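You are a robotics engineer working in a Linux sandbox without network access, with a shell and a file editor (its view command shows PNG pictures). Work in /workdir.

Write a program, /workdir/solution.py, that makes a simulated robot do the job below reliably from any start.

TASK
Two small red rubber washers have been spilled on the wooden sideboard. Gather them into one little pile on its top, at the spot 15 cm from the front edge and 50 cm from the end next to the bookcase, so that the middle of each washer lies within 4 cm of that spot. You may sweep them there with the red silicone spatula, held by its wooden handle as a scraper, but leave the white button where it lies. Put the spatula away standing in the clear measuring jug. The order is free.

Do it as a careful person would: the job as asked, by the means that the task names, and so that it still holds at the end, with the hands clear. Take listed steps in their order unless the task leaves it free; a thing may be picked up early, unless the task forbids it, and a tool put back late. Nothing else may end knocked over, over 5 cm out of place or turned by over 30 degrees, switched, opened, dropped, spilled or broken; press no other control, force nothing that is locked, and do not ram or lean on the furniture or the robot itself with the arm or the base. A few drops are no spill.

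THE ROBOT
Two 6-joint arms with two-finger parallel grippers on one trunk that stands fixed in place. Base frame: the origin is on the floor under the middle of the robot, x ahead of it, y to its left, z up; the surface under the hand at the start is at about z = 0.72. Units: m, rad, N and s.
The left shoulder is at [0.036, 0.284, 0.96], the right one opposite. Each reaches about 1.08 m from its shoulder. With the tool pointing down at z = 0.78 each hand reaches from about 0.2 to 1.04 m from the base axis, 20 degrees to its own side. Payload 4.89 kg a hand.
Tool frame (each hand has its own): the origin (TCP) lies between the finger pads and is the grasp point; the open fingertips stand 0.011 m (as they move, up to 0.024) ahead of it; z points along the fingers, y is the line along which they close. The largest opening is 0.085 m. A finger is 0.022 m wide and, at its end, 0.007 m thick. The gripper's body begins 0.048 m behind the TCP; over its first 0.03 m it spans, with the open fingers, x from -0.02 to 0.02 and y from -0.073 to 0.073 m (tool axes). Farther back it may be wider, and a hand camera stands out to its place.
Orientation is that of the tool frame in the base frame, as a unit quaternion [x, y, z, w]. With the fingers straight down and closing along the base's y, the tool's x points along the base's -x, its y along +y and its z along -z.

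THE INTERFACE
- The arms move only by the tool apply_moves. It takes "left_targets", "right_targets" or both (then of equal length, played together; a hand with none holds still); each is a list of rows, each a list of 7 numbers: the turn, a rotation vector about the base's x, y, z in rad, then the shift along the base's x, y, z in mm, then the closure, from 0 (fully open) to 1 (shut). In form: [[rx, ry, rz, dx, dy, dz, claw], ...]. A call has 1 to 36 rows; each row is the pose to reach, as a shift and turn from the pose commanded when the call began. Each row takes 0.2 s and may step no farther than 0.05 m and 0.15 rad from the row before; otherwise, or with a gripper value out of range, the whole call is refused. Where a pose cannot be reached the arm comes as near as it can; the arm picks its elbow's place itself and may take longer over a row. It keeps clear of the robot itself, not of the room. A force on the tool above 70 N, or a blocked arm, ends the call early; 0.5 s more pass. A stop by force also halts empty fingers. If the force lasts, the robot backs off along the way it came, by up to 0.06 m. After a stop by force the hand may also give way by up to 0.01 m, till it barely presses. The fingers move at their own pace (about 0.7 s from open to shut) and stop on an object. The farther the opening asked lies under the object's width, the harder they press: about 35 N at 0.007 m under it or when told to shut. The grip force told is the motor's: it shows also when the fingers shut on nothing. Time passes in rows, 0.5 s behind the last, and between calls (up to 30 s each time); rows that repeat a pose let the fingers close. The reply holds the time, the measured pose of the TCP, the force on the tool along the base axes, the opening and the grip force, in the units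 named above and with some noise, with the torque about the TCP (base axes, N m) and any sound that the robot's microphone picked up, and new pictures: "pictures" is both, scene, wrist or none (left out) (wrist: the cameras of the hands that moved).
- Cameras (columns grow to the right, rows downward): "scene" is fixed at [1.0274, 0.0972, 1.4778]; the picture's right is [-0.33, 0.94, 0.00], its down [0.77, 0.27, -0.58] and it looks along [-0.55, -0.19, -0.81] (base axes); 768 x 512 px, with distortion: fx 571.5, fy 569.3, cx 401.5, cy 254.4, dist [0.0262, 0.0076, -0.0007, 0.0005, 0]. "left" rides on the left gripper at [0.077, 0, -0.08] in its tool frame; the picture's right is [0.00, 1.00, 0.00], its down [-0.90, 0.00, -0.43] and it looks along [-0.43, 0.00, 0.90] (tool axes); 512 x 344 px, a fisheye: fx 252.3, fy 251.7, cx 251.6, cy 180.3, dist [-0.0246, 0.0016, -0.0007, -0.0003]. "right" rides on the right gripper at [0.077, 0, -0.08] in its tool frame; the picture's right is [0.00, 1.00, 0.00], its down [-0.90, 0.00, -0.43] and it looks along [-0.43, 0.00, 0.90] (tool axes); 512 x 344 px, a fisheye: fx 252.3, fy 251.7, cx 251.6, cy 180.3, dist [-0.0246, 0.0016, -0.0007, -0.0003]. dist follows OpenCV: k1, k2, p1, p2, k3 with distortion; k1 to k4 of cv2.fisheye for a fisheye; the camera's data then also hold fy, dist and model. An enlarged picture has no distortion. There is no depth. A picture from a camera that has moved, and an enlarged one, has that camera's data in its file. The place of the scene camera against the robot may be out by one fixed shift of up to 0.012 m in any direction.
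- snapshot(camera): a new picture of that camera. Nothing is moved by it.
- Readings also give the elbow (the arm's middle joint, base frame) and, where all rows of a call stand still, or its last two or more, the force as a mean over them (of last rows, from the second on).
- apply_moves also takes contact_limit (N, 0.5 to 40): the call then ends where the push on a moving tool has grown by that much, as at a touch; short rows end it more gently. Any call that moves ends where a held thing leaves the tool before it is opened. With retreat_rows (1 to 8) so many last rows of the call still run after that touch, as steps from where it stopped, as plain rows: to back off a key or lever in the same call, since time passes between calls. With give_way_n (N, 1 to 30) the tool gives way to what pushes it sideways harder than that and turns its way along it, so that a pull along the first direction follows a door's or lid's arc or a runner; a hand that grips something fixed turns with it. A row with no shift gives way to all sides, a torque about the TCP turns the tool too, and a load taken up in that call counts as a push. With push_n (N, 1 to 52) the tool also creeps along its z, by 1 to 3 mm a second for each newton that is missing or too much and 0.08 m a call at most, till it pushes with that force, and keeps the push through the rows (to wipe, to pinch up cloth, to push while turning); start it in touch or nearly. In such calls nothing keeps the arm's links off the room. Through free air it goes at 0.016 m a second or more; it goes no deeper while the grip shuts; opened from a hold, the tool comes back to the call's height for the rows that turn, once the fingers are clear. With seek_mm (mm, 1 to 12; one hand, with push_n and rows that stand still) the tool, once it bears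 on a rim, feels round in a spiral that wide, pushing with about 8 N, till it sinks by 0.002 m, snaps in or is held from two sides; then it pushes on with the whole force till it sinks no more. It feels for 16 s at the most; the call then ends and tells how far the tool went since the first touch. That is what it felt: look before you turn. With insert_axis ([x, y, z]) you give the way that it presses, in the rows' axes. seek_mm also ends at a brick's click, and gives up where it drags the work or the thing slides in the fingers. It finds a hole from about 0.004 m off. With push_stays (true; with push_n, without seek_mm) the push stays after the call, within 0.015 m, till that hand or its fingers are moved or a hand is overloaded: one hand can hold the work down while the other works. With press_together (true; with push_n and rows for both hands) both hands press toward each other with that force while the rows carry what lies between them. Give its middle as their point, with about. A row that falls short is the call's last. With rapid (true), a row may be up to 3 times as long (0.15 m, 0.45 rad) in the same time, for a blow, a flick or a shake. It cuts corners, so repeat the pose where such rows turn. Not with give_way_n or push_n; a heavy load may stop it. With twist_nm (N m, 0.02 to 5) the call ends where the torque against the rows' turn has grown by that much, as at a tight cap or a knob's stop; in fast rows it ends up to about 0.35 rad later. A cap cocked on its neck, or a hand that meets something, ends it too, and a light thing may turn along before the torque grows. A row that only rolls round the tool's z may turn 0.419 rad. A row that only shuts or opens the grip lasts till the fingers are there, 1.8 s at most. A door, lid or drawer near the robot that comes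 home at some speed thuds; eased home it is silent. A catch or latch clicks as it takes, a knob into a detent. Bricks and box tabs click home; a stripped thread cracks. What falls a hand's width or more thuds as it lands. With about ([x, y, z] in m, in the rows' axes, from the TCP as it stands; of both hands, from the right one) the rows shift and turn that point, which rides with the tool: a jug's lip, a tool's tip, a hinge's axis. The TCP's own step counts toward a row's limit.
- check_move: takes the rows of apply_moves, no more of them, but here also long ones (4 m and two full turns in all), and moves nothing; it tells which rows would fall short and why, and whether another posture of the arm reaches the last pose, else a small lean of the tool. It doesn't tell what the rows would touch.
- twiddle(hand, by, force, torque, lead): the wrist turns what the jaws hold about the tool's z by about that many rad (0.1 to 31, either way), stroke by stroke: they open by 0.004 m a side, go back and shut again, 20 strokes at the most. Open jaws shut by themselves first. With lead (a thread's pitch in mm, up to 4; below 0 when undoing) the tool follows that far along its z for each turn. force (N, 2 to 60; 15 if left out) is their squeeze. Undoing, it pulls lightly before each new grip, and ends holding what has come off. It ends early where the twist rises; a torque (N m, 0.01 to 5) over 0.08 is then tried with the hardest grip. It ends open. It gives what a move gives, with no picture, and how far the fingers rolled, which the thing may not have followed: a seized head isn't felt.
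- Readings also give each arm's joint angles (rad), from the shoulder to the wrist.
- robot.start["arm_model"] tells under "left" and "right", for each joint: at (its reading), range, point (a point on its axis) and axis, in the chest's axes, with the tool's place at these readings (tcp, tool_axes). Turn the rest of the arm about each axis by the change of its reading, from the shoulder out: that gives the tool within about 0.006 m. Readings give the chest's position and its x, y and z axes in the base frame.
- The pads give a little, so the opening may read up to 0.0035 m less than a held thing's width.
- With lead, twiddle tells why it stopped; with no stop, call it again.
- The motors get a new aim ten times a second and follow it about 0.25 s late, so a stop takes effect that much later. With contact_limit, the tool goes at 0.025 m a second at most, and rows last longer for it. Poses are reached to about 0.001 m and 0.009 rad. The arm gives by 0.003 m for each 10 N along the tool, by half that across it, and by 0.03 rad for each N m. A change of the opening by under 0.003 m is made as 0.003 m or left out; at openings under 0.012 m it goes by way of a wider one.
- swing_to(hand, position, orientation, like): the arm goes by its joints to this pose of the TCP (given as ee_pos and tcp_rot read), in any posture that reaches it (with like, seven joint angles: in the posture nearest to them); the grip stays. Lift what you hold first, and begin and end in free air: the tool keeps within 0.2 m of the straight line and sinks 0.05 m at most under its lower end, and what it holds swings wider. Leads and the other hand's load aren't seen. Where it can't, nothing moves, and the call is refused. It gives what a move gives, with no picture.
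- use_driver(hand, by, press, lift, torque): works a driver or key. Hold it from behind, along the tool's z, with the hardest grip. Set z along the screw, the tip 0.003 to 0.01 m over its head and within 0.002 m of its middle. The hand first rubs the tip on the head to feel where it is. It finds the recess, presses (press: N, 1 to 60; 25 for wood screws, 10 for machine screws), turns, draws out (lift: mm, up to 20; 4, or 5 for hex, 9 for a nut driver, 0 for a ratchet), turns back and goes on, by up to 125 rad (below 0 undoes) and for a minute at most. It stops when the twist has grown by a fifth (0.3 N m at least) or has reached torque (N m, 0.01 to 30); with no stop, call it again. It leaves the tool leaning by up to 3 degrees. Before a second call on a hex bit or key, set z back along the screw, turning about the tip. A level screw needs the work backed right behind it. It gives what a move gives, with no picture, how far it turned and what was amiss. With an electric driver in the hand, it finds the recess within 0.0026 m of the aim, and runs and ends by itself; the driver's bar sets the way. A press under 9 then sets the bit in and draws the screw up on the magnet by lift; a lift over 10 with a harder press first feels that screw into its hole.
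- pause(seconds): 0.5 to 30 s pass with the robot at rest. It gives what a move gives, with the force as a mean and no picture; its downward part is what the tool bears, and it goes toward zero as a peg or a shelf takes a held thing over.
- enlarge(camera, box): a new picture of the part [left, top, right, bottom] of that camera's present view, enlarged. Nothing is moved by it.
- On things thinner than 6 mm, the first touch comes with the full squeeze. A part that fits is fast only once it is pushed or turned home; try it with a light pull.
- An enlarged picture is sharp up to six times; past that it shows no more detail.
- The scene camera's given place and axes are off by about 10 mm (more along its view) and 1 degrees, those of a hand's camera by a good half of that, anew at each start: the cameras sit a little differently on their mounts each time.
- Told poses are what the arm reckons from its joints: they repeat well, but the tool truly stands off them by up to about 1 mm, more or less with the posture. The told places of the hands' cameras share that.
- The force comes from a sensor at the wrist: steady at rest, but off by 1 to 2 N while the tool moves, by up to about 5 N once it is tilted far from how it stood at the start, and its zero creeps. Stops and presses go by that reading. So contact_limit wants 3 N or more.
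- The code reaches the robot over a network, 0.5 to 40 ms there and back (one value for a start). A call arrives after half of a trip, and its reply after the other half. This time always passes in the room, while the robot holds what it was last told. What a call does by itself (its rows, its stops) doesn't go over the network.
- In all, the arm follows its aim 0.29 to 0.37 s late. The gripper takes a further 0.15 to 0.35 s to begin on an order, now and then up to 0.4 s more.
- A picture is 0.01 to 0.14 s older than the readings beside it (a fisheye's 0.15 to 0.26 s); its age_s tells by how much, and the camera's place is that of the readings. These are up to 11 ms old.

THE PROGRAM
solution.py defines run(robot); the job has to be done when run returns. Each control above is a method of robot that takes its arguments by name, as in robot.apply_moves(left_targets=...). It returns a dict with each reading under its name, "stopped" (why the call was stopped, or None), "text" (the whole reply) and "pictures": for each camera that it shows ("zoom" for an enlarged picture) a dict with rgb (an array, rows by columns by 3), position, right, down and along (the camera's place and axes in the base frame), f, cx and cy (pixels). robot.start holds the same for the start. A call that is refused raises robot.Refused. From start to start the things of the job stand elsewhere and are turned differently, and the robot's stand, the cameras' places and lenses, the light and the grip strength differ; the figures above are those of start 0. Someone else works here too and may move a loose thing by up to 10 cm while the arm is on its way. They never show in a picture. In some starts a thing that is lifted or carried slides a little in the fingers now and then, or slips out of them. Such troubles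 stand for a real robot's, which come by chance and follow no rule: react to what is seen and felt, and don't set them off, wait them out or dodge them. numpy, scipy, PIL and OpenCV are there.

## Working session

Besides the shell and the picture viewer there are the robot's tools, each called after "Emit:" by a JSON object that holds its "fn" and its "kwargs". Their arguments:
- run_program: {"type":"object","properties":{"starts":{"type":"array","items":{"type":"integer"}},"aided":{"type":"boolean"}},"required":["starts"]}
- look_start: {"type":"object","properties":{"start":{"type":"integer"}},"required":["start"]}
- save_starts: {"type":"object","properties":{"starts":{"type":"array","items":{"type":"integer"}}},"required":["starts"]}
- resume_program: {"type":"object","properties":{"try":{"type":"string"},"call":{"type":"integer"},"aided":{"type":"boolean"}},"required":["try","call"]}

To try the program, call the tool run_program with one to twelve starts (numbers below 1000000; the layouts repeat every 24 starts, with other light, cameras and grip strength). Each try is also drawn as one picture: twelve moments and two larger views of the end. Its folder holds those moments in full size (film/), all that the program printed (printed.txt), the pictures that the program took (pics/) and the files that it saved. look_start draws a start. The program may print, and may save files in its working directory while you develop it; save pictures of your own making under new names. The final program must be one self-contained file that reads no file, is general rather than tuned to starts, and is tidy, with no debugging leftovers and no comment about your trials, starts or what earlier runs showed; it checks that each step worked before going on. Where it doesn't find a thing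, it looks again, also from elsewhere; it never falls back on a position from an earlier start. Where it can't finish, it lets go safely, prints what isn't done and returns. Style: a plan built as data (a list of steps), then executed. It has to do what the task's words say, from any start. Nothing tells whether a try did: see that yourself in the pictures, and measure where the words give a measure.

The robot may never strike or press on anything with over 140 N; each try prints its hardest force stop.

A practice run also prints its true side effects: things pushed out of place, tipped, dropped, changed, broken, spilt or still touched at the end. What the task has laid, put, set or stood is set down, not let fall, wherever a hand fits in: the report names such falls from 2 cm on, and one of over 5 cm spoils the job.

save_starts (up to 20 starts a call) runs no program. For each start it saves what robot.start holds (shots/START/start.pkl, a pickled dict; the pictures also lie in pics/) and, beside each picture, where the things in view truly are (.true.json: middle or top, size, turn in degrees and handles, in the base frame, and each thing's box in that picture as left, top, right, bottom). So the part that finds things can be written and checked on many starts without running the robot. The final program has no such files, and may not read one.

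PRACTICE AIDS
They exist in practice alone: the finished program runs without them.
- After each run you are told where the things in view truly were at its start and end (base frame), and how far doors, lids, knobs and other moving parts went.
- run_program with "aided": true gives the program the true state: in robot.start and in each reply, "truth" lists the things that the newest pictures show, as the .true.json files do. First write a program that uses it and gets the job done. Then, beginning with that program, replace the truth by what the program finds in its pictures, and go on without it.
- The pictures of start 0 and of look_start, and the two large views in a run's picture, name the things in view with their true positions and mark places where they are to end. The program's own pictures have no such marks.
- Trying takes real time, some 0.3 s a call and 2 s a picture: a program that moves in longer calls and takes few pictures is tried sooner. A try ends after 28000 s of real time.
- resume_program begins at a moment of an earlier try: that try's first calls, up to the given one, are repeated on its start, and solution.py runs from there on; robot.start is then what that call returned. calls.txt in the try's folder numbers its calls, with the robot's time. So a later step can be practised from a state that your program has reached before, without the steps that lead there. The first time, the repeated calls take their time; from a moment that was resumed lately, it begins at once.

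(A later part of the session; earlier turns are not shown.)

Emit:
{"fn": "run_program", "kwargs": {"starts": [0,10,13], "aided": true}}

```text
start 0: the program ran to its end; ended at 171 s after 76 calls; force stops 0; side effects: none; picture: runs/012_start0/film.png
truly, at the start (base frame, m): tap washer middle [0.567, -0.197, 0.722], turned -36.0 degrees; teak sideboard top top [0.971, 0.019, 0.72], turned -135.0 degrees; tap washer middle [0.638, -0.115, 0.722], turned -48.0 degrees; silicone spatula middle [0.798, -0.167, 0.726], turned -122.0 degrees; water jug top [0.73, -0.022, 0.724], turned 47.0 degrees; metronome rod middle [0.486, -0.373, 0.855], turned to 0.0 degrees (shut -32.0, open 32.0); metronome catch middle [0.481, -0.368, 0.782], slid to 0.0 (shut 0.0, open 0.04); metronome middle [0.53, -0.417, 0.825], turned -135.0 degrees; metronome key middle [0.476, -0.471, 0.75], turned to 0.0 degrees (shut 0.0, open 360.0); measuring jug middle [0.74, -0.011, 0.792], turned 47.0 degrees; coat button middle [0.682, -0.378, 0.722], turned 45.0 degrees; top teak sideboard drawer middle [0.551, -0.306, 0.597], slid to 0.0 (shut 0.0, open 0.338)
truly, at the end (base frame, m): tap washer middle [0.704, -0.157, 0.722], turned -40.0 degrees; teak sideboard top top [0.971, 0.019, 0.72], turned -135.0 degrees; tap washer middle [0.712, -0.131, 0.722], turned -43.0 degrees; silicone spatula middle [0.693, -0.042, 0.842], turned 26.0 degrees; book middle [0.338, -0.687, 1.216], turned -135.0 degrees
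truly, parts that move: metronome rod turns from -32 (shut) to 32 (open) degrees: 0 at the start, 0 to 0 on the way, 0 at the end; metronome catch slides from 0 (shut) to 40 (open) mm: 0 at the start, 0 to 0 on the way, 0 at the end; metronome key turns from 0 (shut) to 360 (open) degrees: 0 at the start, 0 to 0 on the way, 0 at the end; top teak sideboard drawer slides from 0 (shut) to 338 (open) mm: 0 at the start, 0 to 0 on the way, 0 at the end; record player tone arm turns from 0 (shut) to 44 (open) degrees: 0 at the start, 0 to 0 on the way, 0 at the end; middle teak sideboard drawer slides from 0 (shut) to 338 (open) mm: 0 at the start, 0 to 0 on the way, 0 at the end; right teak sideboard door turns from 0 (shut) to 108 (open) degrees: 0 at the start, 0 to 0 on the way, 0 at the end
Done: the washers lie at the spot
Done: the spatula stands in the jug
Done: the hands are clear

start 10: the program ran to its end; ended at 169 s after 83 calls; force stops 0; side effects: none; picture: runs/012_start10/film.png
truly, at the start (base frame, m): tap washer middle [0.629, -0.149, 0.722], turned 45.0 degrees; teak sideboard top top [1.006, 0.054, 0.72], turned -135.0 degrees; tap washer middle [0.733, -0.06, 0.722], turned -97.0 degrees; silicone spatula middle [1.002, 0.003, 0.726], turned -123.0 degrees; water jug top [1.069, 0.295, 0.724], turned -55.0 degrees; metronome rod middle [0.522, -0.338, 0.855], turned to 0.0 degrees (shut -32.0, open 32.0); metronome middle [0.566, -0.382, 0.825], turned -135.0 degrees; metronome catch middle [0.516, -0.332, 0.782], slid to 0.0 (shut 0.0, open 0.04); metronome key middle [0.512, -0.436, 0.75], turned to 0.0 degrees (shut 0.0, open 360.0); coat button middle [0.827, -0.234, 0.722], turned 45.0 degrees; top teak sideboard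 drawer middle [0.587, -0.271, 0.597], slid to 0.0 (shut 0.0, open 0.338)
truly, at the end (base frame, m): tap washer middle [0.738, -0.131, 0.722], turned 45.0 degrees; teak sideboard top top [1.006, 0.054, 0.72], turned -135.0 degrees; tap washer middle [0.745, -0.099, 0.722], turned -97.0 degrees; silicone spatula middle [1.029, 0.291, 0.843], turned 8.0 degrees; water jug top [1.068, 0.295, 0.724], turned -55.0 degrees; book middle [0.374, -0.651, 1.216], turned -135.0 degrees; book middle [0.364, -0.675, 1.215], turned -135.0 degrees; book middle [0.346, -0.685, 1.219], turned -135.0 degrees
truly, parts that move: metronome rod turns from -32 (shut) to 32 (open) degrees: 0 at the start, 0 to 0 on the way, 0 at the end; metronome catch slides from 0 (shut) to 40 (open) mm: 0 at the start, 0 to 0 on the way, 0 at the end; metronome key turns from 0 (shut) to 360 (open) degrees: 0 at the start, 0 to 0 on the way, 0 at the end; top teak sideboard drawer slides from 0 (shut) to 338 (open) mm: 0 at the start, 0 to 0 on the way, 0 at the end; record player tone arm turns from 0 (shut) to 44 (open) degrees: 0 at the start, 0 to 0 on the way, 0 at the end; right teak sideboard door turns from 0 (shut) to 108 (open) degrees: 0 at the start, 0 to 0 on the way, 0 at the end; record player platter turns from 0 (shut) to 360 (open) degrees: 0 at the start, 0 to 0 on the way, 0 at the end
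Done: the washers lie at the spot
Done: the spatula stands in the jug
Done: the hands are clear

start 13: the program ran to its end; ended at 174 s after 89 calls; force stops 0; side effects: none; picture: runs/012_start13/film.png
truly, at the start (base frame, m): tap washer middle [0.353, -0.402, 0.722], turned 130.0 degrees; teak sideboard top top [0.971, 0.019, 0.72], turned -135.0 degrees; tap washer middle [0.628, -0.13, 0.722], turned 93.0 degrees; silicone spatula middle [0.732, -0.073, 0.726], turned -45.0 degrees; water jug top [0.938, 0.104, 0.724], turned -115.0 degrees; metronome rod middle [0.486, -0.373, 0.855], turned to 0.0 degrees (shut -32.0, open 32.0); metronome middle [0.53, -0.417, 0.825], turned -135.0 degrees; metronome catch middle [0.481, -0.368, 0.782], slid to 0.0 (shut 0.0, open 0.04); coat button middle [0.665, -0.395, 0.722], turned 45.0 degrees; metronome key middle [0.476, -0.471, 0.75], turned to 0.0 degrees (shut 0.0, open 360.0)
truly, at the end (base frame, m): tap washer middle [0.697, -0.147, 0.722], turned 114.0 degrees; teak sideboard top top [0.971, 0.019, 0.72], turned -135.0 degrees; tap washer middle [0.723, -0.139, 0.722], turned 92.0 degrees; silicone spatula middle [0.931, 0.145, 0.844], turned -80.0 degrees; book middle [0.338, -0.687, 1.216], turned -135.0 degrees
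truly, parts that move: metronome rod turns from -32 (shut) to 32 (open) degrees: 0 at the start, 0 to 0 on the way, 0 at the end; metronome catch slides from 0 (shut) to 40 (open) mm: 0 at the start, 0 to 0 on the way, 0 at the end; metronome key turns from 0 (shut) to 360 (open) degrees: 0 at the start, 0 to 0 on the way, 0 at the end; record player tone arm turns from 0 (shut) to 44 (open) degrees: 0 at the start, 0 to 0 on the way, 0 at the end; top teak sideboard drawer slides from 0 (shut) to 338 (open) mm: 0 at the start, 0 to 0 on the way, 0 at the end; right teak sideboard door turns from 0 (shut) to 108 (open) degrees: 0 at the start, 0 to 0 on the way, 0 at the end; middle teak sideboard drawer slides from 0 (shut) to 338 (open) mm: 0 at the start, 0 to 0 on the way, 0 at the end
Done: the washers lie at the spot
Done: the spatula stands in the jug
Done: the hands are clear
```

View /workdir/runs/012_start0/film.png

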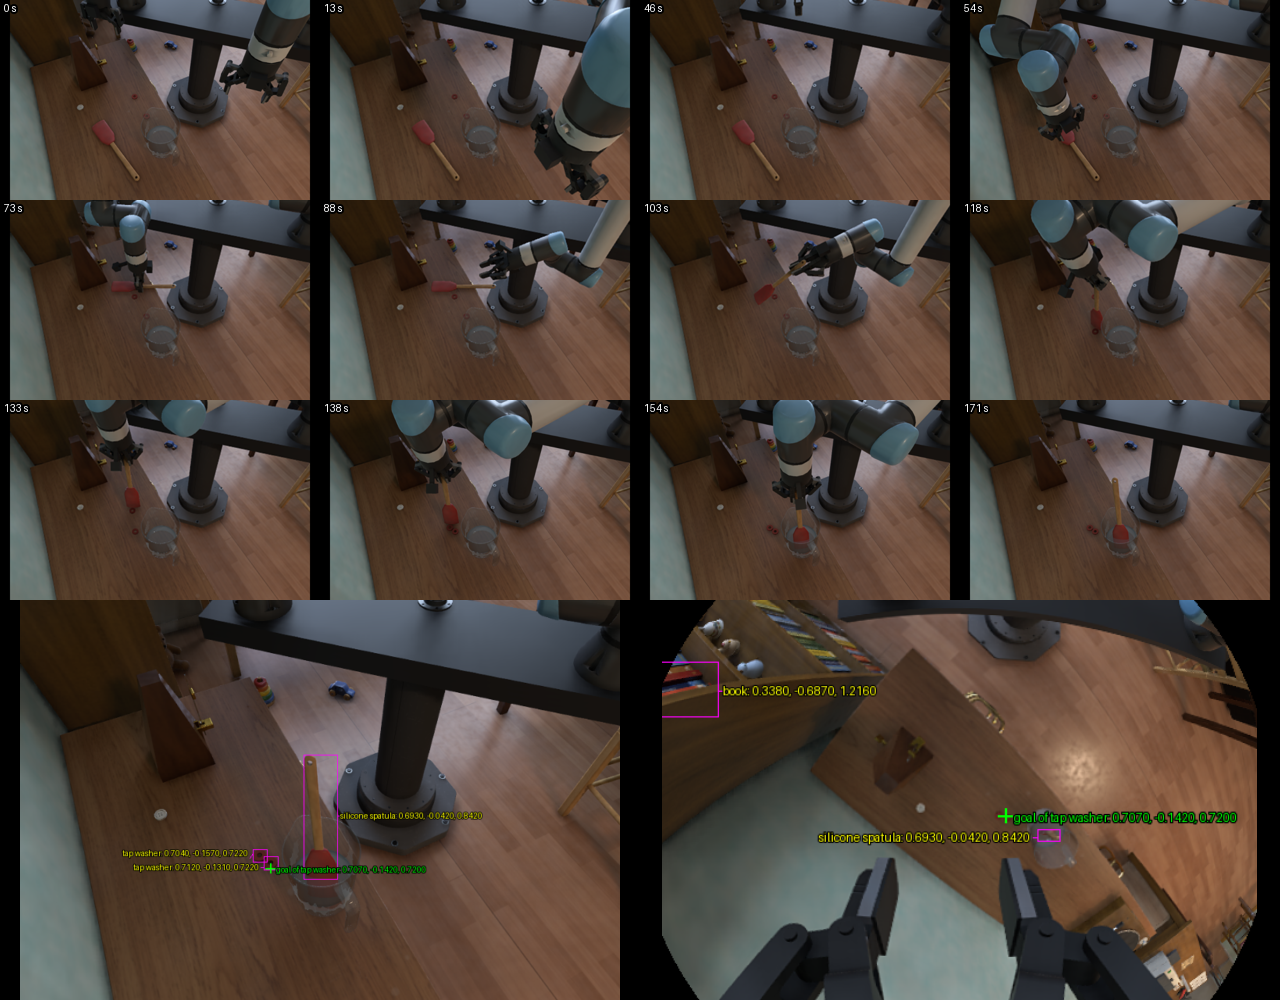

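```bash
cd /workdir && cp -r src src_v2 && cat dev/show.py && python dev/show.py 012_start0 14 80 30 | cut -c1-170
```

```text
"""show.py RUN [from to]: one line per call"""
exec(open('/workdir/dev/lib.py').read())
np.set_printoptions(legacy='1.25',suppress=True,linewidth=200)
run=sys.argv[1]; log=pickle.load(open(f'/workdir/runs/{run}/log.pkl','rb')); T=true_board(int(run.split('start')[1])); d={}
a,b=(list(map(int,sys.argv[2:4]))+[0,999][len(sys.argv)-2:])[:2]
for i,(n,k,r) in enumerate(log):
    d.update(r)
    if not a<=i<=b or i==0: continue
    st='>'.join(x[:9] for x in r['stack'] if x not in('<listcomp>','move'))
    if n=='snapshot':
        if k['camera']=='scene': continue
        sp=[t for t in r.get('truth') or [] if t['name']=='silicone spatula']; h=k['camera']; H=log[min(i+2,len(log)-1)][2]['state']['holds'][HANDS.index(h)]; s=''
        if sp and H is not None:
            c=carry(np.linalg.inv(tp(d,h)),np.array([sp[0]['centre']]))[0]; s='mid true %s est %s'%((1000*c).round(),(1000*(H[:3,3]-.133*H[:3,2])).round())
        print(i,st,h[0],s)
    else:
        h='left' if 'left_targets' in k else 'right'; P=tp(d,h); H=r['state']['holds'][HANDS.index(h)]
        print(i,st,h[0],'t%.0f'%d['clock'],(1000*T.local(P[:3,3])).round().astype(int),'' if H is None else 'tip%s'%(1000*T.local((P@H)[:3,3])).round().astype(int),'w%.0f'%(1000*d[h+'_grip_width']),'F%.0f'%np.linalg.norm(d[h+'_force']),(r['stopped'] or '')[:SL] if (SL:=int(sys.argv[4]) if len(sys.argv)>4 else 14) else '')
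14 survey>go_to_out>travel l t26 [290 -62 330]  w85 F0 
15 survey l 
16 take_spat>pick_up>open_to r t46 [188  41 660]  w46 F0 
17 take_spat>pick_up>travel>park l t50 [ 591 -362  660]  w85 F0 
18 take_spat>pick_up>travel r t54 [536 231 125]  w46 F1 
19 take_spat>pick_up>look r 
21 take_spat>pick_up r t57 [537 234  55]  w46 F1 
22 take_spat>pick_up r t59 [537 233  26]  w46 F1 
23 take_spat>pick_up>open_to r t61 [537 233  26]  w16 F0 
24 take_spat>pick_up r t63 [537 233  61] tip[418 261  42] w16 F1 
25 take_spat>lay_down>travel r t68 [328  46  60] tip[271 155  42] w16 F1 
26 take_spat>lay_down r t71 [328  46  26] tip[272 154   7] w16 F1 
27 take_spat>lay_down>open_to r t73 [328  46  25]  w46 F0 
28 take_spat>lay_down r t75 [328  46  71]  w46 F1 
29 take_spat>lay_down>look_at>travel r t77 [370  89 151]  w46 F1 
30 take_spat>lay_down>look_at>look r 
32 take_spat>pick_up>open_to l t79 [ 592 -363  660]  w46 F1 
33 take_spat>pick_up>travel>park r t83 [189  42 660]  w46 F1 
34 take_spat>pick_up>travel l t88 [373 -46 109]  w46 F5 
35 take_spat>pick_up>look l 
37 take_spat>pick_up l t91 [373 -46  39]  w46 F5 
38 take_spat>pick_up l t93 [373 -47   9]  w46 F5 
39 take_spat>pick_up>open_to l t95 [373 -47   9]  w16 F5 
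40 take_spat>pick_up l t97 [373 -47  44] tip[270 155  42] w17 F5 
41 sweep>travel l t103 [418   6 184] tip[366 164  31] w16 F5 
42 sweep>travel l t109 [435  21 244] tip[455  56  21] w18 F1 
43 sweep>look l mid true [40. -1. 85.] est [40.  0. 85.]
45 sweep>set_blade l t113 [435  21 224] tip[455  58   1] w18 F1 stopped in row 14 (left hand):
46 sweep l t118 [480 103 225] tip[501 139   1] w18 F1 
47 sweep>look l mid true [38. -0. 85.] est [37.  0. 87.]
49 sweep l t121 [477  96 246] tip[493 126  21] w18 F2 
50 sweep>travel l t123 [300  56 246] tip[336  76  22] w18 F0 
51 sweep>look l mid true [38. -0. 86.] est [39. -0. 87.]
53 sweep>set_blade l t128 [300  57 223] tip[338  74  -1] w18 F2 stopped in row 16 (left hand):
54 sweep l t132 [373  95 224] tip[410 112   0] w18 F1 
55 sweep>look l mid true [36.  0. 85.] est [37. -0. 87.]
57 sweep l t138 [440 128 224] tip[474 144   0] w18 F1 
58 sweep>look l mid true [37.  0. 86.] est [36. -0. 87.]
60 sweep l t140 [432 124 245] tip[465 139  21] w18 F1 
61 stand_in_>travel l t143 [531  59 385] tip[603  84 171] w18 F1 
62 stand_in_>look l mid true [37. -0. 85.] est [37. -0. 85.]
64 stand_in_ l t152 [550  65 227] tip[622  89  15] w18 F0 
65 stand_in_ l t154 [549  65 219] tip[620  88   5] w18 F1 stopped in row 9 (left hand): 
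66 stand_in_>look l 
68 stand_in_>open_to l t156 [549  65 219]  w46 F1 
69 stand_in_ l t159 [558  67 318]  w46 F0 
70 stand_in_>look_at>travel l t160 [516  25 318]  w46 F1 
71 stand_in_>look_at>look l 
73 clear_han>look_at>travel l t164 [460  23 230]  w46 F1 
74 clear_han>look_at>look l 
76 clear_han>park l t171 [ 592 -363  660]  w46 F0 
```

Emit:
{"fn": "run_program", "kwargs": {"starts": [25,26,27,28,29,30,31,32,33,35,36,38], "aided": true}}

```text
start 25: the program ran to its end; ended at 165 s after 78 calls; force stops 0; side effects: none; picture: runs/013_start25/film.png
truly, at the start (base frame, m): tap washer middle [0.53, -0.251, 0.722], turned 99.0 degrees; teak sideboard top top [0.971, 0.019, 0.72], turned -135.0 degrees; tap washer middle [0.633, -0.163, 0.722], turned 151.0 degrees; silicone spatula middle [0.784, -0.199, 0.726], turned -150.0 degrees; water jug top [0.769, 0.006, 0.724], turned -125.0 degrees; metronome rod middle [0.486, -0.373, 0.855], turned to 0.0 degrees (shut -32.0, open 32.0); metronome catch middle [0.481, -0.368, 0.782], slid to 0.0 (shut 0.0, open 0.04); metronome middle [0.53, -0.417, 0.825], turned -135.0 degrees; measuring jug middle [0.761, -0.006, 0.792], turned -125.0 degrees; metronome key middle [0.476, -0.471, 0.75], turned to 0.0 degrees (shut 0.0, open 360.0); coat button middle [0.645, -0.416, 0.722], turned 45.0 degrees
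truly, at the end (base frame, m): tap washer middle [0.703, -0.143, 0.722], turned 109.0 degrees; teak sideboard top top [0.971, 0.019, 0.72], turned -135.0 degrees; tap washer middle [0.726, -0.14, 0.722], turned 145.0 degrees; silicone spatula middle [0.734, -0.013, 0.842], turned 30.0 degrees; water jug top [0.769, 0.006, 0.724], turned -125.0 degrees; book middle [0.338, -0.687, 1.216], turned -135.0 degrees
truly, parts that move: metronome rod turns from -32 (shut) to 32 (open) degrees: 0 at the start, 0 to 0 on the way, 0 at the end; metronome catch slides from 0 (shut) to 40 (open) mm: 0 at the start, 0 to 0 on the way, 0 at the end; metronome key turns from 0 (shut) to 360 (open) degrees: 0 at the start, 0 to 0 on the way, 0 at the end; record player tone arm turns from 0 (shut) to 44 (open) degrees: 0 at the start, 0 to 0 on the way, 0 at the end; top teak sideboard drawer slides from 0 (shut) to 338 (open) mm: 0 at the start, 0 to 0 on the way, 0 at the end; middle teak sideboard drawer slides from 0 (shut) to 338 (open) mm: 0 at the start, 0 to 0 on the way, 0 at the end; right teak sideboard door turns from 0 (shut) to 108 (open) degrees: 0 at the start, 0 to 0 on the way, 0 at the end
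Done: the washers lie at the spot
Done: the spatula stands in the jug
Done: the hands are clear

start 26: the program ran to its end; ended at 190 s after 97 calls; force stops 0; side effects: none; picture: runs/013_start26/film.png
truly, at the start (base frame, m): tap washer middle [0.529, -0.255, 0.722], turned 114.0 degrees; teak sideboard top top [0.971, 0.019, 0.72], turned -135.0 degrees; tap washer middle [0.807, 0.046, 0.722], turned 88.0 degrees; silicone spatula middle [0.822, -0.18, 0.726], turned -123.0 degrees; water jug top [1.039, 0.155, 0.724], turned -86.0 degrees; metronome rod middle [0.486, -0.373, 0.855], turned to 0.0 degrees (shut -32.0, open 32.0); coat button middle [0.696, -0.365, 0.722], turned 45.0 degrees; metronome middle [0.53, -0.417, 0.825], turned -135.0 degrees; metronome catch middle [0.481, -0.368, 0.782], slid to 0.0 (shut 0.0, open 0.04); top teak sideboard drawer middle [0.551, -0.306, 0.597], slid to 0.0 (shut 0.0, open 0.338)
truly, at the end (base frame, m): tap washer middle [0.696, -0.133, 0.722], turned 115.0 degrees; teak sideboard top top [0.971, 0.019, 0.72], turned -135.0 degrees; tap washer middle [0.719, -0.143, 0.722], turned 92.0 degrees; silicone spatula middle [1.019, 0.192, 0.844], turned -61.0 degrees; book middle [0.338, -0.687, 1.216], turned -135.0 degrees
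truly, parts that move: metronome rod turns from -32 (shut) to 32 (open) degrees: 0 at the start, 0 to 0 on the way, 0 at the end; metronome catch slides from 0 (shut) to 40 (open) mm: 0 at the start, 0 to 0 on the way, 0 at the end; top teak sideboard drawer slides from 0 (shut) to 338 (open) mm: 0 at the start, 0 to 0 on the way, 0 at the end; record player tone arm turns from 0 (shut) to 44 (open) degrees: 0 at the start, 0 to 0 on the way, 0 at the end; metronome key turns from 0 (shut) to 360 (open) degrees: 0 at the start, 0 to 0 on the way, 0 at the end; middle teak sideboard drawer slides from 0 (shut) to 338 (open) mm: 0 at the start, 0 to 0 on the way, 0 at the end; record player platter turns from 0 (shut) to 360 (open) degrees: 0 at the start, 0 to 0 on the way, 0 at the end
Done: the washers lie at the spot
Done: the spatula stands in the jug
Done: the hands are clear

start 27: the program ran to its end; ended at 189 s after 96 calls; force stops 1, the hardest at 70 N; side effects: none; picture: runs/013_start27/film.png
truly, at the start (base frame, m): tap washer middle [0.364, -0.415, 0.722], turned -102.0 degrees; teak sideboard top top [0.971, 0.019, 0.72], turned -135.0 degrees; tap washer middle [0.626, -0.173, 0.722], turned -67.0 degrees; silicone spatula middle [0.737, -0.072, 0.726], turned 133.0 degrees; water jug top [1.051, 0.141, 0.724], turned -151.0 degrees; metronome rod middle [0.486, -0.373, 0.855], turned to 0.0 degrees (shut -32.0, open 32.0); metronome middle [0.53, -0.417, 0.825], turned -135.0 degrees; coat button middle [0.667, -0.393, 0.722], turned 45.0 degrees; metronome catch middle [0.481, -0.368, 0.782], slid to 0.0 (shut 0.0, open 0.04); top teak sideboard drawer middle [0.551, -0.306, 0.597], slid to 0.0 (shut 0.0, open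 0.338)
truly, at the end (base frame, m): tap washer middle [0.697, -0.16, 0.722], turned -101.0 degrees; teak sideboard top top [0.971, 0.019, 0.72], turned -135.0 degrees; tap washer middle [0.723, -0.13, 0.722], turned -67.0 degrees; silicone spatula middle [1.023, 0.171, 0.844], turned -45.0 degrees; water jug top [1.051, 0.141, 0.724], turned -151.0 degrees; book middle [0.338, -0.687, 1.216], turned -135.0 degrees
truly, parts that move: metronome rod turns from -32 (shut) to 32 (open) degrees: 0 at the start, 0 to 0 on the way, 0 at the end; metronome catch slides from 0 (shut) to 40 (open) mm: 0 at the start, 0 to 0 on the way, 0 at the end; top teak sideboard drawer slides from 0 (shut) to 338 (open) mm: 0 at the start, 0 to 0 on the way, 0 at the end; record player tone arm turns from 0 (shut) to 44 (open) degrees: 0 at the start, 0 to 0 on the way, 0 at the end; right teak sideboard door turns from 0 (shut) to 108 (open) degrees: 0 at the start, 0 to 0 on the way, 0 at the end; middle teak sideboard drawer slides from 0 (shut) to 338 (open) mm: 0 at the start, 0 to 0 on the way, 0 at the end; metronome key turns from 0 (shut) to 360 (open) degrees: 0 at the start, 0 to 0 on the way, 0 at the end; record player platter turns from 0 (shut) to 360 (open) degrees: 0 at the start, 0 to 0 on the way, 0 at the end
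Done: the washers lie at the spot
Done: the spatula stands in the jug
Done: the hands are clear

start 28: the program ran to its end; ended at 192 s after 104 calls; force stops 1, the hardest at 70 N; side effects: none; picture: runs/013_start28/film.png
truly, at the start (base frame, m): tap washer middle [0.56, -0.209, 0.722], turned 129.0 degrees; teak sideboard top top [0.971, 0.019, 0.72], turned -135.0 degrees; tap washer middle [0.756, 0.015, 0.722], turned -46.0 degrees; silicone spatula middle [0.919, -0.095, 0.726], turned -166.0 degrees; water jug top [1.0, 0.229, 0.724], turned 86.0 degrees; metronome rod middle [0.486, -0.373, 0.855], turned to 0.0 degrees (shut -32.0, open 32.0); metronome catch middle [0.481, -0.368, 0.782], slid to 0.0 (shut 0.0, open 0.04); metronome middle [0.53, -0.417, 0.825], turned -135.0 degrees; metronome key middle [0.476, -0.471, 0.75], turned to 0.0 degrees (shut 0.0, open 360.0); coat button middle [0.803, -0.257, 0.722], turned 45.0 degrees; top teak sideboard drawer middle [0.551, -0.306, 0.597], slid to 0.0 (shut 0.0, open 0.338)
truly, at the end (base frame, m): tap washer middle [0.7, -0.166, 0.722], turned 136.0 degrees; teak sideboard top top [0.971, 0.019, 0.72], turned -135.0 degrees; tap washer middle [0.716, -0.137, 0.722], turned -47.0 degrees; silicone spatula middle [0.978, 0.262, 0.843], turned -57.0 degrees; book middle [0.338, -0.687, 1.216], turned -135.0 degrees
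truly, parts that move: metronome rod turns from -32 (shut) to 32 (open) degrees: 0 at the start, 0 to 0 on the way, 0 at the end; metronome catch slides from 0 (shut) to 40 (open) mm: 0 at the start, 0 to 0 on the way, 0 at the end; metronome key turns from 0 (shut) to 360 (open) degrees: 0 at the start, 0 to 0 on the way, 0 at the end; top teak sideboard drawer slides from 0 (shut) to 338 (open) mm: 0 at the start, 0 to 0 on the way, 0 at the end; record player tone arm turns from 0 (shut) to 44 (open) degrees: 0 at the start, 0 to 0 on the way, 0 at the end; right teak sideboard door turns from 0 (shut) to 108 (open) degrees: 0 at the start, 0 to 0 on the way, 0 at the end; middle teak sideboard drawer slides from 0 (shut) to 338 (open) mm: 0 at the start, 0 to 0 on the way, 0 at the end; record player platter turns from 0 (shut) to 360 (open) degrees: 0 at the start, 0 to 0 on the way, 0 at the end
Done: the washers lie at the spot
Done: the spatula stands in the jug
Done: the hands are clear

start 29: the program ran to its end; ended at 183 s after 88 calls; force stops 0; side effects: none; picture: runs/013_start29/film.png
truly, at the start (base frame, m): tap washer middle [0.358, -0.393, 0.722], turned 2.0 degrees; tap washer middle [0.568, -0.187, 0.722], turned 105.0 degrees; silicone spatula middle [0.773, -0.107, 0.726], turned 113.0 degrees; water jug top [0.906, 0.023, 0.724], turned 106.0 degrees; metronome rod middle [0.451, -0.409, 0.855], turned to 0.0 degrees (shut -32.0, open 32.0); metronome middle [0.495, -0.453, 0.825], turned -135.0 degrees; metronome catch middle [0.445, -0.403, 0.782], slid to 0.0 (shut 0.0, open 0.04); coat button middle [0.625, -0.436, 0.722], turned 45.0 degrees; metronome key middle [0.441, -0.506, 0.75], turned to 0.0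 degrees (shut 0.0, open 360.0); top teak sideboard drawer middle [0.516, -0.341, 0.597], slid to 0.0 (shut 0.0, open 0.338); measuring jug middle [0.902, 0.037, 0.792], turned 106.0 degrees
truly, at the end (base frame, m): tap washer middle [0.653, -0.164, 0.722], turned -2.0 degrees; teak sideboard top top [0.936, -0.016, 0.72], turned -135.0 degrees; tap washer middle [0.688, -0.169, 0.722], turned 104.0 degrees; silicone spatula middle [0.902, 0.062, 0.843], turned -85.0 degrees
truly, parts that move: metronome rod turns from -32 (shut) to 32 (open) degrees: 0 at the start, 0 to 0 on the way, 0 at the end; metronome catch slides from 0 (shut) to 40 (open) mm: 0 at the start, 0 to 0 on the way, 0 at the end; metronome key turns from 0 (shut) to 360 (open) degrees: 0 at the start, 0 to 0 on the way, 0 at the end; top teak sideboard drawer slides from 0 (shut) to 338 (open) mm: 0 at the start, 0 to 0 on the way, 0 at the end; record player tone arm turns from 0 (shut) to 44 (open) degrees: 0 at the start, 0 to 0 on the way, 0 at the end; right teak sideboard door turns from 0 (shut) to 108 (open) degrees: 0 at the start, 0 to 0 on the way, 0 at the end
Done: the washers lie at the spot
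Done: the spatula stands in the jug
Done: the hands are clear

start 30: the program ran to its end; ended at 152 s after 76 calls; force stops 0; side effects: none; picture: runs/013_start30/film.png
truly, at the start (base frame, m): tap washer middle [0.624, -0.161, 0.722], turned 22.0 degrees; teak sideboard top top [1.006, 0.054, 0.72], turned -135.0 degrees; tap washer middle [0.678, -0.098, 0.722], turned 41.0 degrees; silicone spatula middle [0.931, -0.086, 0.726], turned 106.0 degrees; water jug top [1.004, 0.171, 0.724], turned 102.0 degrees; metronome rod middle [0.522, -0.338, 0.855], turned to 0.0 degrees (shut -32.0, open 32.0); metronome middle [0.566, -0.382, 0.825], turned -135.0 degrees; metronome catch middle [0.516, -0.332, 0.782], slid to 0.0 (shut 0.0, open 0.04); coat button middle [0.737, -0.323, 0.722], turned 45.0 degrees; metronome key middle [0.512, -0.436, 0.75], turned to 0.0 degrees (shut 0.0, open 360.0); top teak sideboard drawer middle [0.587, -0.271, 0.597], slid to 0.0 (shut 0.0, open 0.338); measuring jug middle [1.001, 0.185, 0.792], turned 102.0 degrees
truly, at the end (base frame, m): tap washer middle [0.732, -0.119, 0.722], turned 23.0 degrees; teak sideboard top top [1.006, 0.054, 0.72], turned -135.0 degrees; tap washer middle [0.749, -0.102, 0.722], turned 43.0 degrees; silicone spatula middle [0.984, 0.206, 0.844], turned -59.0 degrees; water jug top [1.004, 0.171, 0.724], turned 102.0 degrees; book middle [0.374, -0.651, 1.216], turned -135.0 degrees; book middle [0.364, -0.675, 1.215], turned -135.0 degrees; book middle [0.346, -0.685, 1.219], turned -135.0 degrees
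truly, parts that move: metronome rod turns from -32 (shut) to 32 (open) degrees: 0 at the start, 0 to 0 on the way, 0 at the end; metronome catch slides from 0 (shut) to 40 (open) mm: 0 at the start, 0 to 0 on the way, 0 at the end; metronome key turns from 0 (shut) to 360 (open) degrees: 0 at the start, 0 to 0 on the way, 0 at the end; top teak sideboard drawer slides from 0 (shut) to 338 (open) mm: 0 at the start, 0 to 0 on the way, 0 at the end; record player tone arm turns from 0 (shut) to 44 (open) degrees: 0 at the start, 0 to 0 on the way, 0 at the end; right teak sideboard door turns from 0 (shut) to 108 (open) degrees: 0 at the start, 0 to 0 on the way, 0 at the end
Done: the washers lie at the spot
Done: the spatula stands in the jug
Done: the hands are clear

start 31: the program ran to its end; ended at 165 s after 79 calls; force stops 0; side effects: none; picture: runs/013_start31/film.png
truly, at the start (base frame, m): tap washer middle [0.63, -0.131, 0.722], turned 75.0 degrees; teak sideboard top top [1.006, 0.054, 0.72], turned -135.0 degrees; tap washer middle [0.699, -0.082, 0.722], turned 163.0 degrees; silicone spatula middle [0.87, -0.096, 0.726], turned 39.0 degrees; water jug top [0.815, 0.097, 0.724], turned -65.0 degrees; metronome rod middle [0.522, -0.338, 0.855], turned to 0.0 degrees (shut -32.0, open 32.0); metronome middle [0.566, -0.382, 0.825], turned -135.0 degrees; metronome catch middle [0.516, -0.332, 0.782], slid to 0.0 (shut 0.0, open 0.04); measuring jug middle [0.821, 0.083, 0.792], turned -65.0 degrees; metronome key middle [0.512, -0.436, 0.75], turned to 0.0 degrees (shut 0.0, open 360.0); coat button middle [0.74, -0.32, 0.722], turned 45.0 degrees; top teak sideboard drawer middle [0.587, -0.271, 0.597], slid to 0.0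 (shut 0.0, open 0.338)
truly, at the end (base frame, m): tap washer middle [0.735, -0.097, 0.722], turned 73.0 degrees; teak sideboard top top [1.006, 0.054, 0.72], turned -135.0 degrees; tap washer middle [0.76, -0.098, 0.722], turned 162.0 degrees; silicone spatula middle [0.784, 0.072, 0.843], turned 37.0 degrees; water jug top [0.815, 0.097, 0.724], turned -65.0 degrees; book middle [0.374, -0.651, 1.216], turned -135.0 degrees; book middle [0.364, -0.675, 1.215], turned -135.0 degrees; book middle [0.346, -0.685, 1.219], turned -135.0 degrees
truly, parts that move: metronome rod turns from -32 (shut) to 32 (open) degrees: 0 at the start, 0 to 0 on the way, 0 at the end; metronome catch slides from 0 (shut) to 40 (open) mm: 0 at the start, 0 to 0 on the way, 0 at the end; metronome key turns from 0 (shut) to 360 (open) degrees: 0 at the start, 0 to 0 on the way, 0 at the end; top teak sideboard drawer slides from 0 (shut) to 338 (open) mm: 0 at the start, 0 to 0 on the way, 0 at the end; right teak sideboard door turns from 0 (shut) to 108 (open) degrees: 0 at the start, 0 to 0 on the way, 0 at the end; middle teak sideboard drawer slides from 0 (shut) to 338 (open) mm: 0 at the start, 0 to 0 on the way, 0 at the end
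Done: the washers lie at the spot
Done: the spatula stands in the jug
Done: the hands are clear

start 32: the program ran to its end; ended at 232 s after 108 calls; force stops 0; side effects: none; picture: runs/013_start32/film.png
truly, at the start (base frame, m): tap washer middle [0.598, -0.163, 0.722], turned -91.0 degrees; teak sideboard top top [0.971, 0.019, 0.72], turned -135.0 degrees; tap washer middle [0.746, -0.043, 0.722], turned -69.0 degrees; silicone spatula middle [1.021, 0.037, 0.726], turned 152.0 degrees; water jug top [1.054, 0.223, 0.724], turned 129.0 degrees; metronome rod middle [0.486, -0.373, 0.855], turned to 0.0 degrees (shut -32.0, open 32.0); metronome middle [0.53, -0.417, 0.825], turned -135.0 degrees; metronome catch middle [0.481, -0.368, 0.782], slid to 0.0 (shut 0.0, open 0.04); coat button middle [0.784, -0.277, 0.722], turned 45.0 degrees; top teak sideboard drawer middle [0.551, -0.306, 0.597], slid to 0.0 (shut 0.0, open 0.338)
truly, at the end (base frame, m): tap washer middle [0.695, -0.14, 0.722], turned -91.0 degrees; teak sideboard top top [0.971, 0.019, 0.72], turned -135.0 degrees; tap washer middle [0.718, -0.134, 0.722], turned -69.0 degrees; silicone spatula middle [1.012, 0.209, 0.847], turned 17.0 degrees; water jug top [1.054, 0.223, 0.724], turned 129.0 degrees; book middle [0.338, -0.687, 1.216], turned -135.0 degrees
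truly, parts that move: metronome rod turns from -32 (shut) to 32 (open) degrees: 0 at the start, 0 to 0 on the way, 0 at the end; metronome catch slides from 0 (shut) to 40 (open) mm: 0 at the start, 0 to 0 on the way, 0 at the end; top teak sideboard drawer slides from 0 (shut) to 338 (open) mm: 0 at the start, 0 to 0 on the way, 0 at the end; record player tone arm turns from 0 (shut) to 44 (open) degrees: 0 at the start, 0 to 0 on the way, 0 at the end; right teak sideboard door turns from 0 (shut) to 108 (open) degrees: 0 at the start, 0 to 0 on the way, 0 at the end; metronome key turns from 0 (shut) to 360 (open) degrees: 0 at the start, 0 to 0 on the way, 0 at the end; middle teak sideboard drawer slides from 0 (shut) to 338 (open) mm: 0 at the start, 0 to 0 on the way, 0 at the end; record player platter turns from 0 (shut) to 360 (open) degrees: 0 at the start, 0 to 0 on the way, 0 at the end
Trying to sweep the washers together at the spot: the spatula slipped out of the fingers.
Done: the washers lie at the spot
Done: the spatula stands in the jug
Done: the hands are clear

start 33: the program ran to its end; ended at 172 s after 85 calls; force stops 0; side effects: none; picture: runs/013_start33/film.png
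truly, at the start (base frame, m): tap washer middle [0.568, -0.223, 0.722], turned -143.0 degrees; teak sideboard top top [0.971, 0.019, 0.72], turned -135.0 degrees; tap washer middle [0.661, -0.114, 0.722], turned -45.0 degrees; silicone spatula middle [0.89, -0.106, 0.726], turned 119.0 degrees; metronome rod middle [0.486, -0.373, 0.855], turned to 0.0 degrees (shut -32.0, open 32.0); metronome catch middle [0.481, -0.368, 0.782], slid to 0.0 (shut 0.0, open 0.04); metronome middle [0.53, -0.417, 0.825], turned -135.0 degrees; metronome key middle [0.476, -0.471, 0.75], turned to 0.0 degrees (shut 0.0, open 360.0); coat button middle [0.786, -0.275, 0.722], turned 45.0 degrees; top teak sideboard drawer middle [0.551, -0.306, 0.597], slid to 0.0 (shut 0.0, open 0.338); measuring jug middle [1.053, 0.103, 0.792], turned -109.0 degrees
truly, at the end (base frame, m): tap washer middle [0.701, -0.154, 0.722], turned -149.0 degrees; teak sideboard top top [0.971, 0.019, 0.72], turned -135.0 degrees; tap washer middle [0.721, -0.134, 0.722], turned -45.0 degrees; silicone spatula middle [1.031, 0.149, 0.845], turned -47.0 degrees; water jug top [1.058, 0.117, 0.724], turned -109.0 degrees; book middle [0.338, -0.687, 1.216], turned -135.0 degrees
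truly, parts that move: metronome rod turns from -32 (shut) to 32 (open) degrees: 0 at the start, 0 to 0 on the way, 0 at the end; metronome catch slides from 0 (shut) to 40 (open) mm: 0 at the start, 0 to 0 on the way, 0 at the end; metronome key turns from 0 (shut) to 360 (open) degrees: 0 at the start, 0 to 0 on the way, 0 at the end; top teak sideboard drawer slides from 0 (shut) to 338 (open) mm: 0 at the start, 0 to 0 on the way, 0 at the end; record player tone arm turns from 0 (shut) to 44 (open) degrees: 0 at the start, 0 to 0 on the way, 0 at the end; right teak sideboard door turns from 0 (shut) to 108 (open) degrees: 0 at the start, 0 to 0 on the way, 0 at the end; record player platter turns from 0 (shut) to 360 (open) degrees: 0 at the start, 0 to 0 on the way, 0 at the end
Done: the washers lie at the spot
Done: the spatula stands in the jug
Done: the hands are clear

start 35: the program ran to its end; ended at 167 s after 80 calls; force stops 0; side effects: none; picture: runs/013_start35/film.png
truly, at the start (base frame, m): tap washer middle [0.624, -0.18, 0.722], turned 98.0 degrees; teak sideboard top top [0.971, 0.019, 0.72], turned -135.0 degrees; tap washer middle [0.756, -0.059, 0.722], turned 1.0 degrees; silicone spatula middle [0.977, 0.044, 0.726], turned 47.0 degrees; water jug top [0.97, 0.233, 0.724], turned 55.0 degrees; metronome rod middle [0.486, -0.373, 0.855], turned to 0.0 degrees (shut -32.0, open 32.0); metronome middle [0.53, -0.417, 0.825], turned -135.0 degrees; metronome catch middle [0.481, -0.368, 0.782], slid to 0.0 (shut 0.0, open 0.04); coat button middle [0.778, -0.283, 0.722], turned 45.0 degrees; top teak sideboard drawer middle [0.551, -0.306, 0.597], slid to 0.0 (shut 0.0, open 0.338); measuring jug middle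 [0.979, 0.245, 0.792], turned 55.0 degrees
truly, at the end (base frame, m): tap washer middle [0.694, -0.156, 0.722], turned 101.0 degrees; teak sideboard top top [0.971, 0.019, 0.72], turned -135.0 degrees; tap washer middle [0.707, -0.136, 0.722], turned 2.0 degrees; silicone spatula middle [0.941, 0.2, 0.84], turned 49.0 degrees; book middle [0.338, -0.687, 1.216], turned -135.0 degrees
truly, parts that move: metronome rod turns from -32 (shut) to 32 (open) degrees: 0 at the start, 0 to 0 on the way, 0 at the end; metronome catch slides from 0 (shut) to 40 (open) mm: 0 at the start, 0 to 0 on the way, 0 at the end; top teak sideboard drawer slides from 0 (shut) to 338 (open) mm: 0 at the start, 0 to 0 on the way, 0 at the end; record player tone arm turns from 0 (shut) to 44 (open) degrees: 0 at the start, 0 to 0 on the way, 0 at the end; right teak sideboard door turns from 0 (shut) to 108 (open) degrees: 0 at the start, 0 to 0 on the way, 0 at the end
Trying to take the spatula by its handle: the spatula is not where it was.
Done: the washers lie at the spot
Done: the spatula stands in the jug
Done: the hands are clear

start 36: the program ran to its end; ended at 152 s after 75 calls; force stops 0; side effects: none; picture: runs/013_start36/film.png
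truly, at the start (base frame, m): tap washer middle [0.621, -0.168, 0.722], turned -54.0 degrees; teak sideboard top top [0.971, 0.019, 0.72], turned -135.0 degrees; tap washer middle [0.786, -0.009, 0.722], turned 31.0 degrees; silicone spatula middle [0.799, 0.102, 0.726], turned -130.0 degrees; water jug top [0.937, -0.106, 0.724], turned -127.0 degrees; coat button middle [0.699, -0.362, 0.722], turned 45.0 degrees; metronome rod middle [0.486, -0.373, 0.855], turned to 0.0 degrees (shut -32.0, open 32.0); metronome middle [0.53, -0.417, 0.825], turned -135.0 degrees; metronome catch middle [0.481, -0.368, 0.782], slid to 0.0 (shut 0.0, open 0.04); measuring jug middle [0.928, -0.117, 0.792], turned -127.0 degrees; top teak sideboard drawer middle [0.551, -0.306, 0.597], slid to 0.0 (shut 0.0, open 0.338)
truly, at the end (base frame, m): tap washer middle [0.699, -0.154, 0.722], turned -57.0 degrees; teak sideboard top top [0.971, 0.019, 0.72], turned -135.0 degrees; tap washer middle [0.713, -0.133, 0.722], turned 34.0 degrees; silicone spatula middle [0.895, -0.115, 0.846], turned 13.0 degrees; book middle [0.338, -0.687, 1.216], turned -135.0 degrees
truly, parts that move: metronome rod turns from -32 (shut) to 32 (open) degrees: 0 at the start, 0 to 0 on the way, 0 at the end; metronome catch slides from 0 (shut) to 40 (open) mm: 0 at the start, 0 to 0 on the way, 0 at the end; top teak sideboard drawer slides from 0 (shut) to 338 (open) mm: 0 at the start, 0 to 0 on the way, 0 at the end; record player tone arm turns from 0 (shut) to 44 (open) degrees: 0 at the start, 0 to 0 on the way, 0 at the end; right teak sideboard door turns from 0 (shut) to 108 (open) degrees: 0 at the start, 0 to 0 on the way, 0 at the end; middle teak sideboard drawer slides from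 0 (shut) to 338 (open) mm: 0 at the start, 0 to 0 on the way, 0 at the end; metronome key turns from 0 (shut) to 360 (open) degrees: 0 at the start, 0 to 0 on the way, 0 at the end
Done: the washers lie at the spot
Done: the spatula stands in the jug
Done: the hands are clear

start 38: the program ran to its end; ended at 161 s after 80 calls; force stops 0; side effects: none; picture: runs/013_start38/film.png
truly, at the start (base frame, m): tap washer middle [0.503, -0.272, 0.722], turned -38.0 degrees; teak sideboard top top [0.971, 0.019, 0.72], turned -135.0 degrees; tap washer middle [0.786, -0.013, 0.722], turned 21.0 degrees; silicone spatula middle [0.912, 0.007, 0.726], turned 135.0 degrees; water jug top [0.919, 0.186, 0.724], turned 52.0 degrees; metronome rod middle [0.486, -0.373, 0.855], turned to 0.0 degrees (shut -32.0, open 32.0); metronome middle [0.53, -0.417, 0.825], turned -135.0 degrees; metronome catch middle [0.481, -0.368, 0.782], slid to 0.0 (shut 0.0, open 0.04); coat button middle [0.771, -0.29, 0.722], turned 45.0 degrees; top teak sideboard drawer middle [0.551, -0.306, 0.597], slid to 0.0 (shut 0.0, open 0.338); measuring jug middle [0.928, 0.197, 0.792], turned 52.0 degrees
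truly, at the end (base frame, m): tap washer middle [0.703, -0.133, 0.722], turned -54.0 degrees; teak sideboard top top [0.971, 0.019, 0.72], turned -135.0 degrees; tap washer middle [0.727, -0.146, 0.722], turned 11.0 degrees; silicone spatula middle [0.909, 0.224, 0.843], turned -76.0 degrees; book middle [0.338, -0.687, 1.216], turned -135.0 degrees
truly, parts that move: metronome rod turns from -32 (shut) to 32 (open) degrees: 0 at the start, 0 to 0 on the way, 0 at the end; metronome catch slides from 0 (shut) to 40 (open) mm: 0 at the start, 0 to 0 on the way, 0 at the end; top teak sideboard drawer slides from 0 (shut) to 338 (open) mm: 0 at the start, 0 to 0 on the way, 0 at the end; record player tone arm turns from 0 (shut) to 44 (open) degrees: 0 at the start, 0 to 0 on the way, 0 at the end; right teak sideboard door turns from 0 (shut) to 108 (open) degrees: 0 at the start, 0 to 0 on the way, 0 at the end; metronome key turns from 0 (shut) to 360 (open) degrees: 0 at the start, 0 to 0 on the way, 0 at the end
Done: the washers lie at the spot
Done: the spatula stands in the jug
Done: the hands are clear
```

```bash
cd /workdir; python dev/show.py 013_start27 40 90 150 | cut -c1-250 | grep -v "look l $"; echo; python dev/show.py 013_start28 40 95 150 | cut -c1-250| grep -v "look l $"
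```

```text
40 sweep>travel l t85 [358  85 245] tip[395 101  22] w18 F1 
41 sweep>look l mid true [39.  1. 86.] est [40.  1. 85.]
43 sweep>set_blade l t88 [358  85 225] tip[395 103   2] w18 F1 stopped in row 14 (left hand): the force on the tool changed by as much as was asked; the commanded pose now lies on the row's line, as far along as t
44 sweep l t91 [384  96 226] tip[420 113   1] w18 F1 stopped in row 10 (left hand): the force on the tool passed its limit at 70 N (the readings are from after the stop); the commanded pose is now the me
45 sweep>look l mid true [39.  0. 86.] est [40.  0. 87.]
47 sweep l t93 [375  92 248] tip[409 108  23] w17 F1 
48 sweep>travel l t94 [370  93 247] tip[408 109  22] w17 F1 
49 sweep>look l mid true [38.  1. 86.] est [40.  1. 86.]
51 sweep>set_blade l t99 [370  93 224] tip[408 109   0] w17 F1 stopped in row 16 (left hand): the force on the tool changed by as much as was asked; the commanded pose now lies on the row's line, as far along as t
52 sweep l t104 [459 131 224] tip[497 148   0] w17 F1 
53 sweep>look l mid true [39.  0. 86.] est [40.  0. 86.]
55 sweep l t106 [452 128 246] tip[491 144  22] w17 F1 
56 sweep>travel l t115 [ 20 109 249] tip[ 37 107  22] w17 F2 
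57 sweep>look l mid true [39. -0. 86.] est [40.  0. 86.]
59 sweep>set_blade l t119 [ 20 109 227] tip[ 38 106  -1] w17 F2 stopped in row 16 (left hand): the force on the tool changed by as much as was asked; the commanded pose now lies on the row's line, as far along as t
60 sweep l t125 [129  86 227] tip[146  83   1] w17 F2 
61 sweep>look l mid true [38. -0. 86.] est [39.  0. 86.]
63 sweep l t127 [121  87 249] tip[137  84  23] w17 F1 
64 sweep>travel l t129 [ 95  73 246] tip[135  78  22] w17 F1 
65 sweep>look l mid true [38.  0. 86.] est [39.  0. 86.]
67 sweep>set_blade l t133 [ 94  73 224] tip[135  81   0] w17 F1 stopped in row 15 (left hand): the force on the tool changed by as much as was asked; the commanded pose now lies on the row's line, as far along as t
68 sweep l t139 [189  89 224] tip[230  96   0] w17 F1 
69 sweep>look l mid true [38. -0. 87.] est [39.  0. 87.]
71 sweep l t145 [278 102 224] tip[316 110   0] w17 F1 
72 sweep>look l mid true [37.  0. 87.] est [38.  0. 87.]
74 sweep l t150 [360 113 224] tip[397 120   0] w17 F1 
75 sweep>look l mid true [37.  0. 87.] est [38.  0. 87.]
77 sweep l t155 [441 116 225] tip[478 123   1] w17 F2 
78 sweep>look l mid true [37.  0. 86.] est [37.  0. 87.]
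80 sweep l t158 [433 115 246] tip[466 121  21] w17 F1 
81 stand_in_>travel l t163 [946 109 383] tip[946 189 169] w17 F2 
82 stand_in_>look l mid true [37. -1. 87.] est [38. -0. 87.]
84 stand_in_ l t171 [946 130 228] tip[945 211  15] w17 F2 
85 stand_in_ l t174 [946 130 217] tip[945 211   4] w17 F2 stopped in row 11 (left hand): the force on the tool changed by as much as was asked; the commanded pose now lies on the row's line, as far along as t
88 stand_in_>open_to l t176 [946 130 217]  w46 F2 
89 stand_in_ l t179 [947  60 288]  w46 F2 
90 stand_in_>look_at>travel l t180 [947  60 328]  w46 F2 

40 take_spat>pick_up l t84 [571 -43  44] tip[572 183  41] w16 F3 
41 sweep>travel l t91 [403  -2 207] tip[434 153  44] w16 F3 
42 sweep>travel l t97 [284  64 245] tip[321  81  22] w18 F1 
43 sweep>look l mid true [40.  0. 85.] est [40. -0. 84.]
45 sweep>set_blade l t101 [284  66 223] tip[321  83   0] w18 F1 stopped in row 15 (left hand): the force on the tool changed by as much as was asked; the commanded pose now lies on the row's line, as far along as t
46 sweep l t103 [301  72 225] tip[338  89   1] w18 F1 stopped in row 8 (left hand): the force on the tool passed its limit at 70 N (the readings are from after the stop); the commanded pose is now the mea
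47 sweep>look l mid true [39.  0. 84.] est [39. -0. 85.]
49 sweep l t106 [293  69 246] tip[326  84  22] w18 F2 
50 sweep>look l mid true [40.  0. 84.] est [40. -0. 85.]
52 sweep>travel l t110 [707  35 244] tip[669  59  22] w18 F2 
53 sweep>look l mid true [40. -0. 84.] est [40. -0. 85.]
55 sweep>set_blade l t114 [706  34 222] tip[668  58  -1] w18 F4 stopped in row 16 (left hand): the force on the tool changed by as much as was asked; the commanded pose now lies on the row's line, as far along as t
56 sweep l t120 [628  83 222] tip[589 106   1] w18 F3 
57 sweep>look l mid true [39.  0. 84.] est [39. -0. 85.]
59 sweep l t122 [635  78 245] tip[594 103  23] w18 F3 
60 sweep>look l mid true [39. -0. 84.] est [40. -0. 84.]
62 sweep>look_at>travel l t124 [677 121 244] tip[637 145  23] w18 F3 
63 sweep>look_at>look l mid true [39. -1. 84.] est [40. -0. 84.]
65 sweep>travel l t126 [635  72 243] tip[597  97  22] w18 F3 
66 sweep>look l mid true [40. -0. 84.] est [40. -0. 84.]
68 sweep>set_blade l t130 [635  72 222] tip[598  97   0] w18 F3 stopped in row 15 (left hand): the force on the tool changed by as much as was asked; the commanded pose now lies on the row's line, as far along as t
69 sweep l t135 [561 122 222] tip[523 148   0] w18 F2 
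70 sweep>look l mid true [40. -1. 84.] est [40. -0. 84.]
72 sweep l t138 [567 117 244] tip[529 143  23] w18 F2 
73 sweep>look l mid true [40. -0. 84.] est [41. -0. 84.]
75 sweep>look_at>travel l t140 [525  75 245] tip[489 100  23] w18 F3 
76 sweep>look_at>look l mid true [39.  0. 84.] est [40. -0. 84.]
78 sweep>travel l t143 [294  72 245] tip[331  88  22] w18 F1 
79 sweep>look l mid true [40. -0. 84.] est [40. -0. 84.]
81 sweep>set_blade l t147 [294  72 222] tip[333  86   0] w18 F2 stopped in row 16 (left hand): the force on the tool changed by as much as was asked; the commanded pose now lies on the row's line, as far along as t
82 sweep l t152 [369 102 223] tip[409 116   1] w18 F1 
83 sweep>look l mid true [39. -0. 84.] est [39. -0. 85.]
85 sweep l t157 [438 122 223] tip[473 135   0] w18 F2 
86 sweep>look l mid true [38. -0. 85.] est [38. -1. 85.]
88 sweep l t159 [431 119 245] tip[466 130  21] w18 F1 
89 stand_in_>travel l t165 [987  17 383] tip[971  94 170] w18 F2 
90 stand_in_>look l mid true [38. -0. 84.] est [39. -0. 85.]
92 stand_in_ l t173 [981  37 227] tip[967 115  15] w18 F3 
93 stand_in_ l t176 [981  36 215] tip[964 116   4] w18 F4 stopped in row 11 (left hand): the force on the tool changed by as much as was asked; the commanded pose now lies on the row's line, as far along as t
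```

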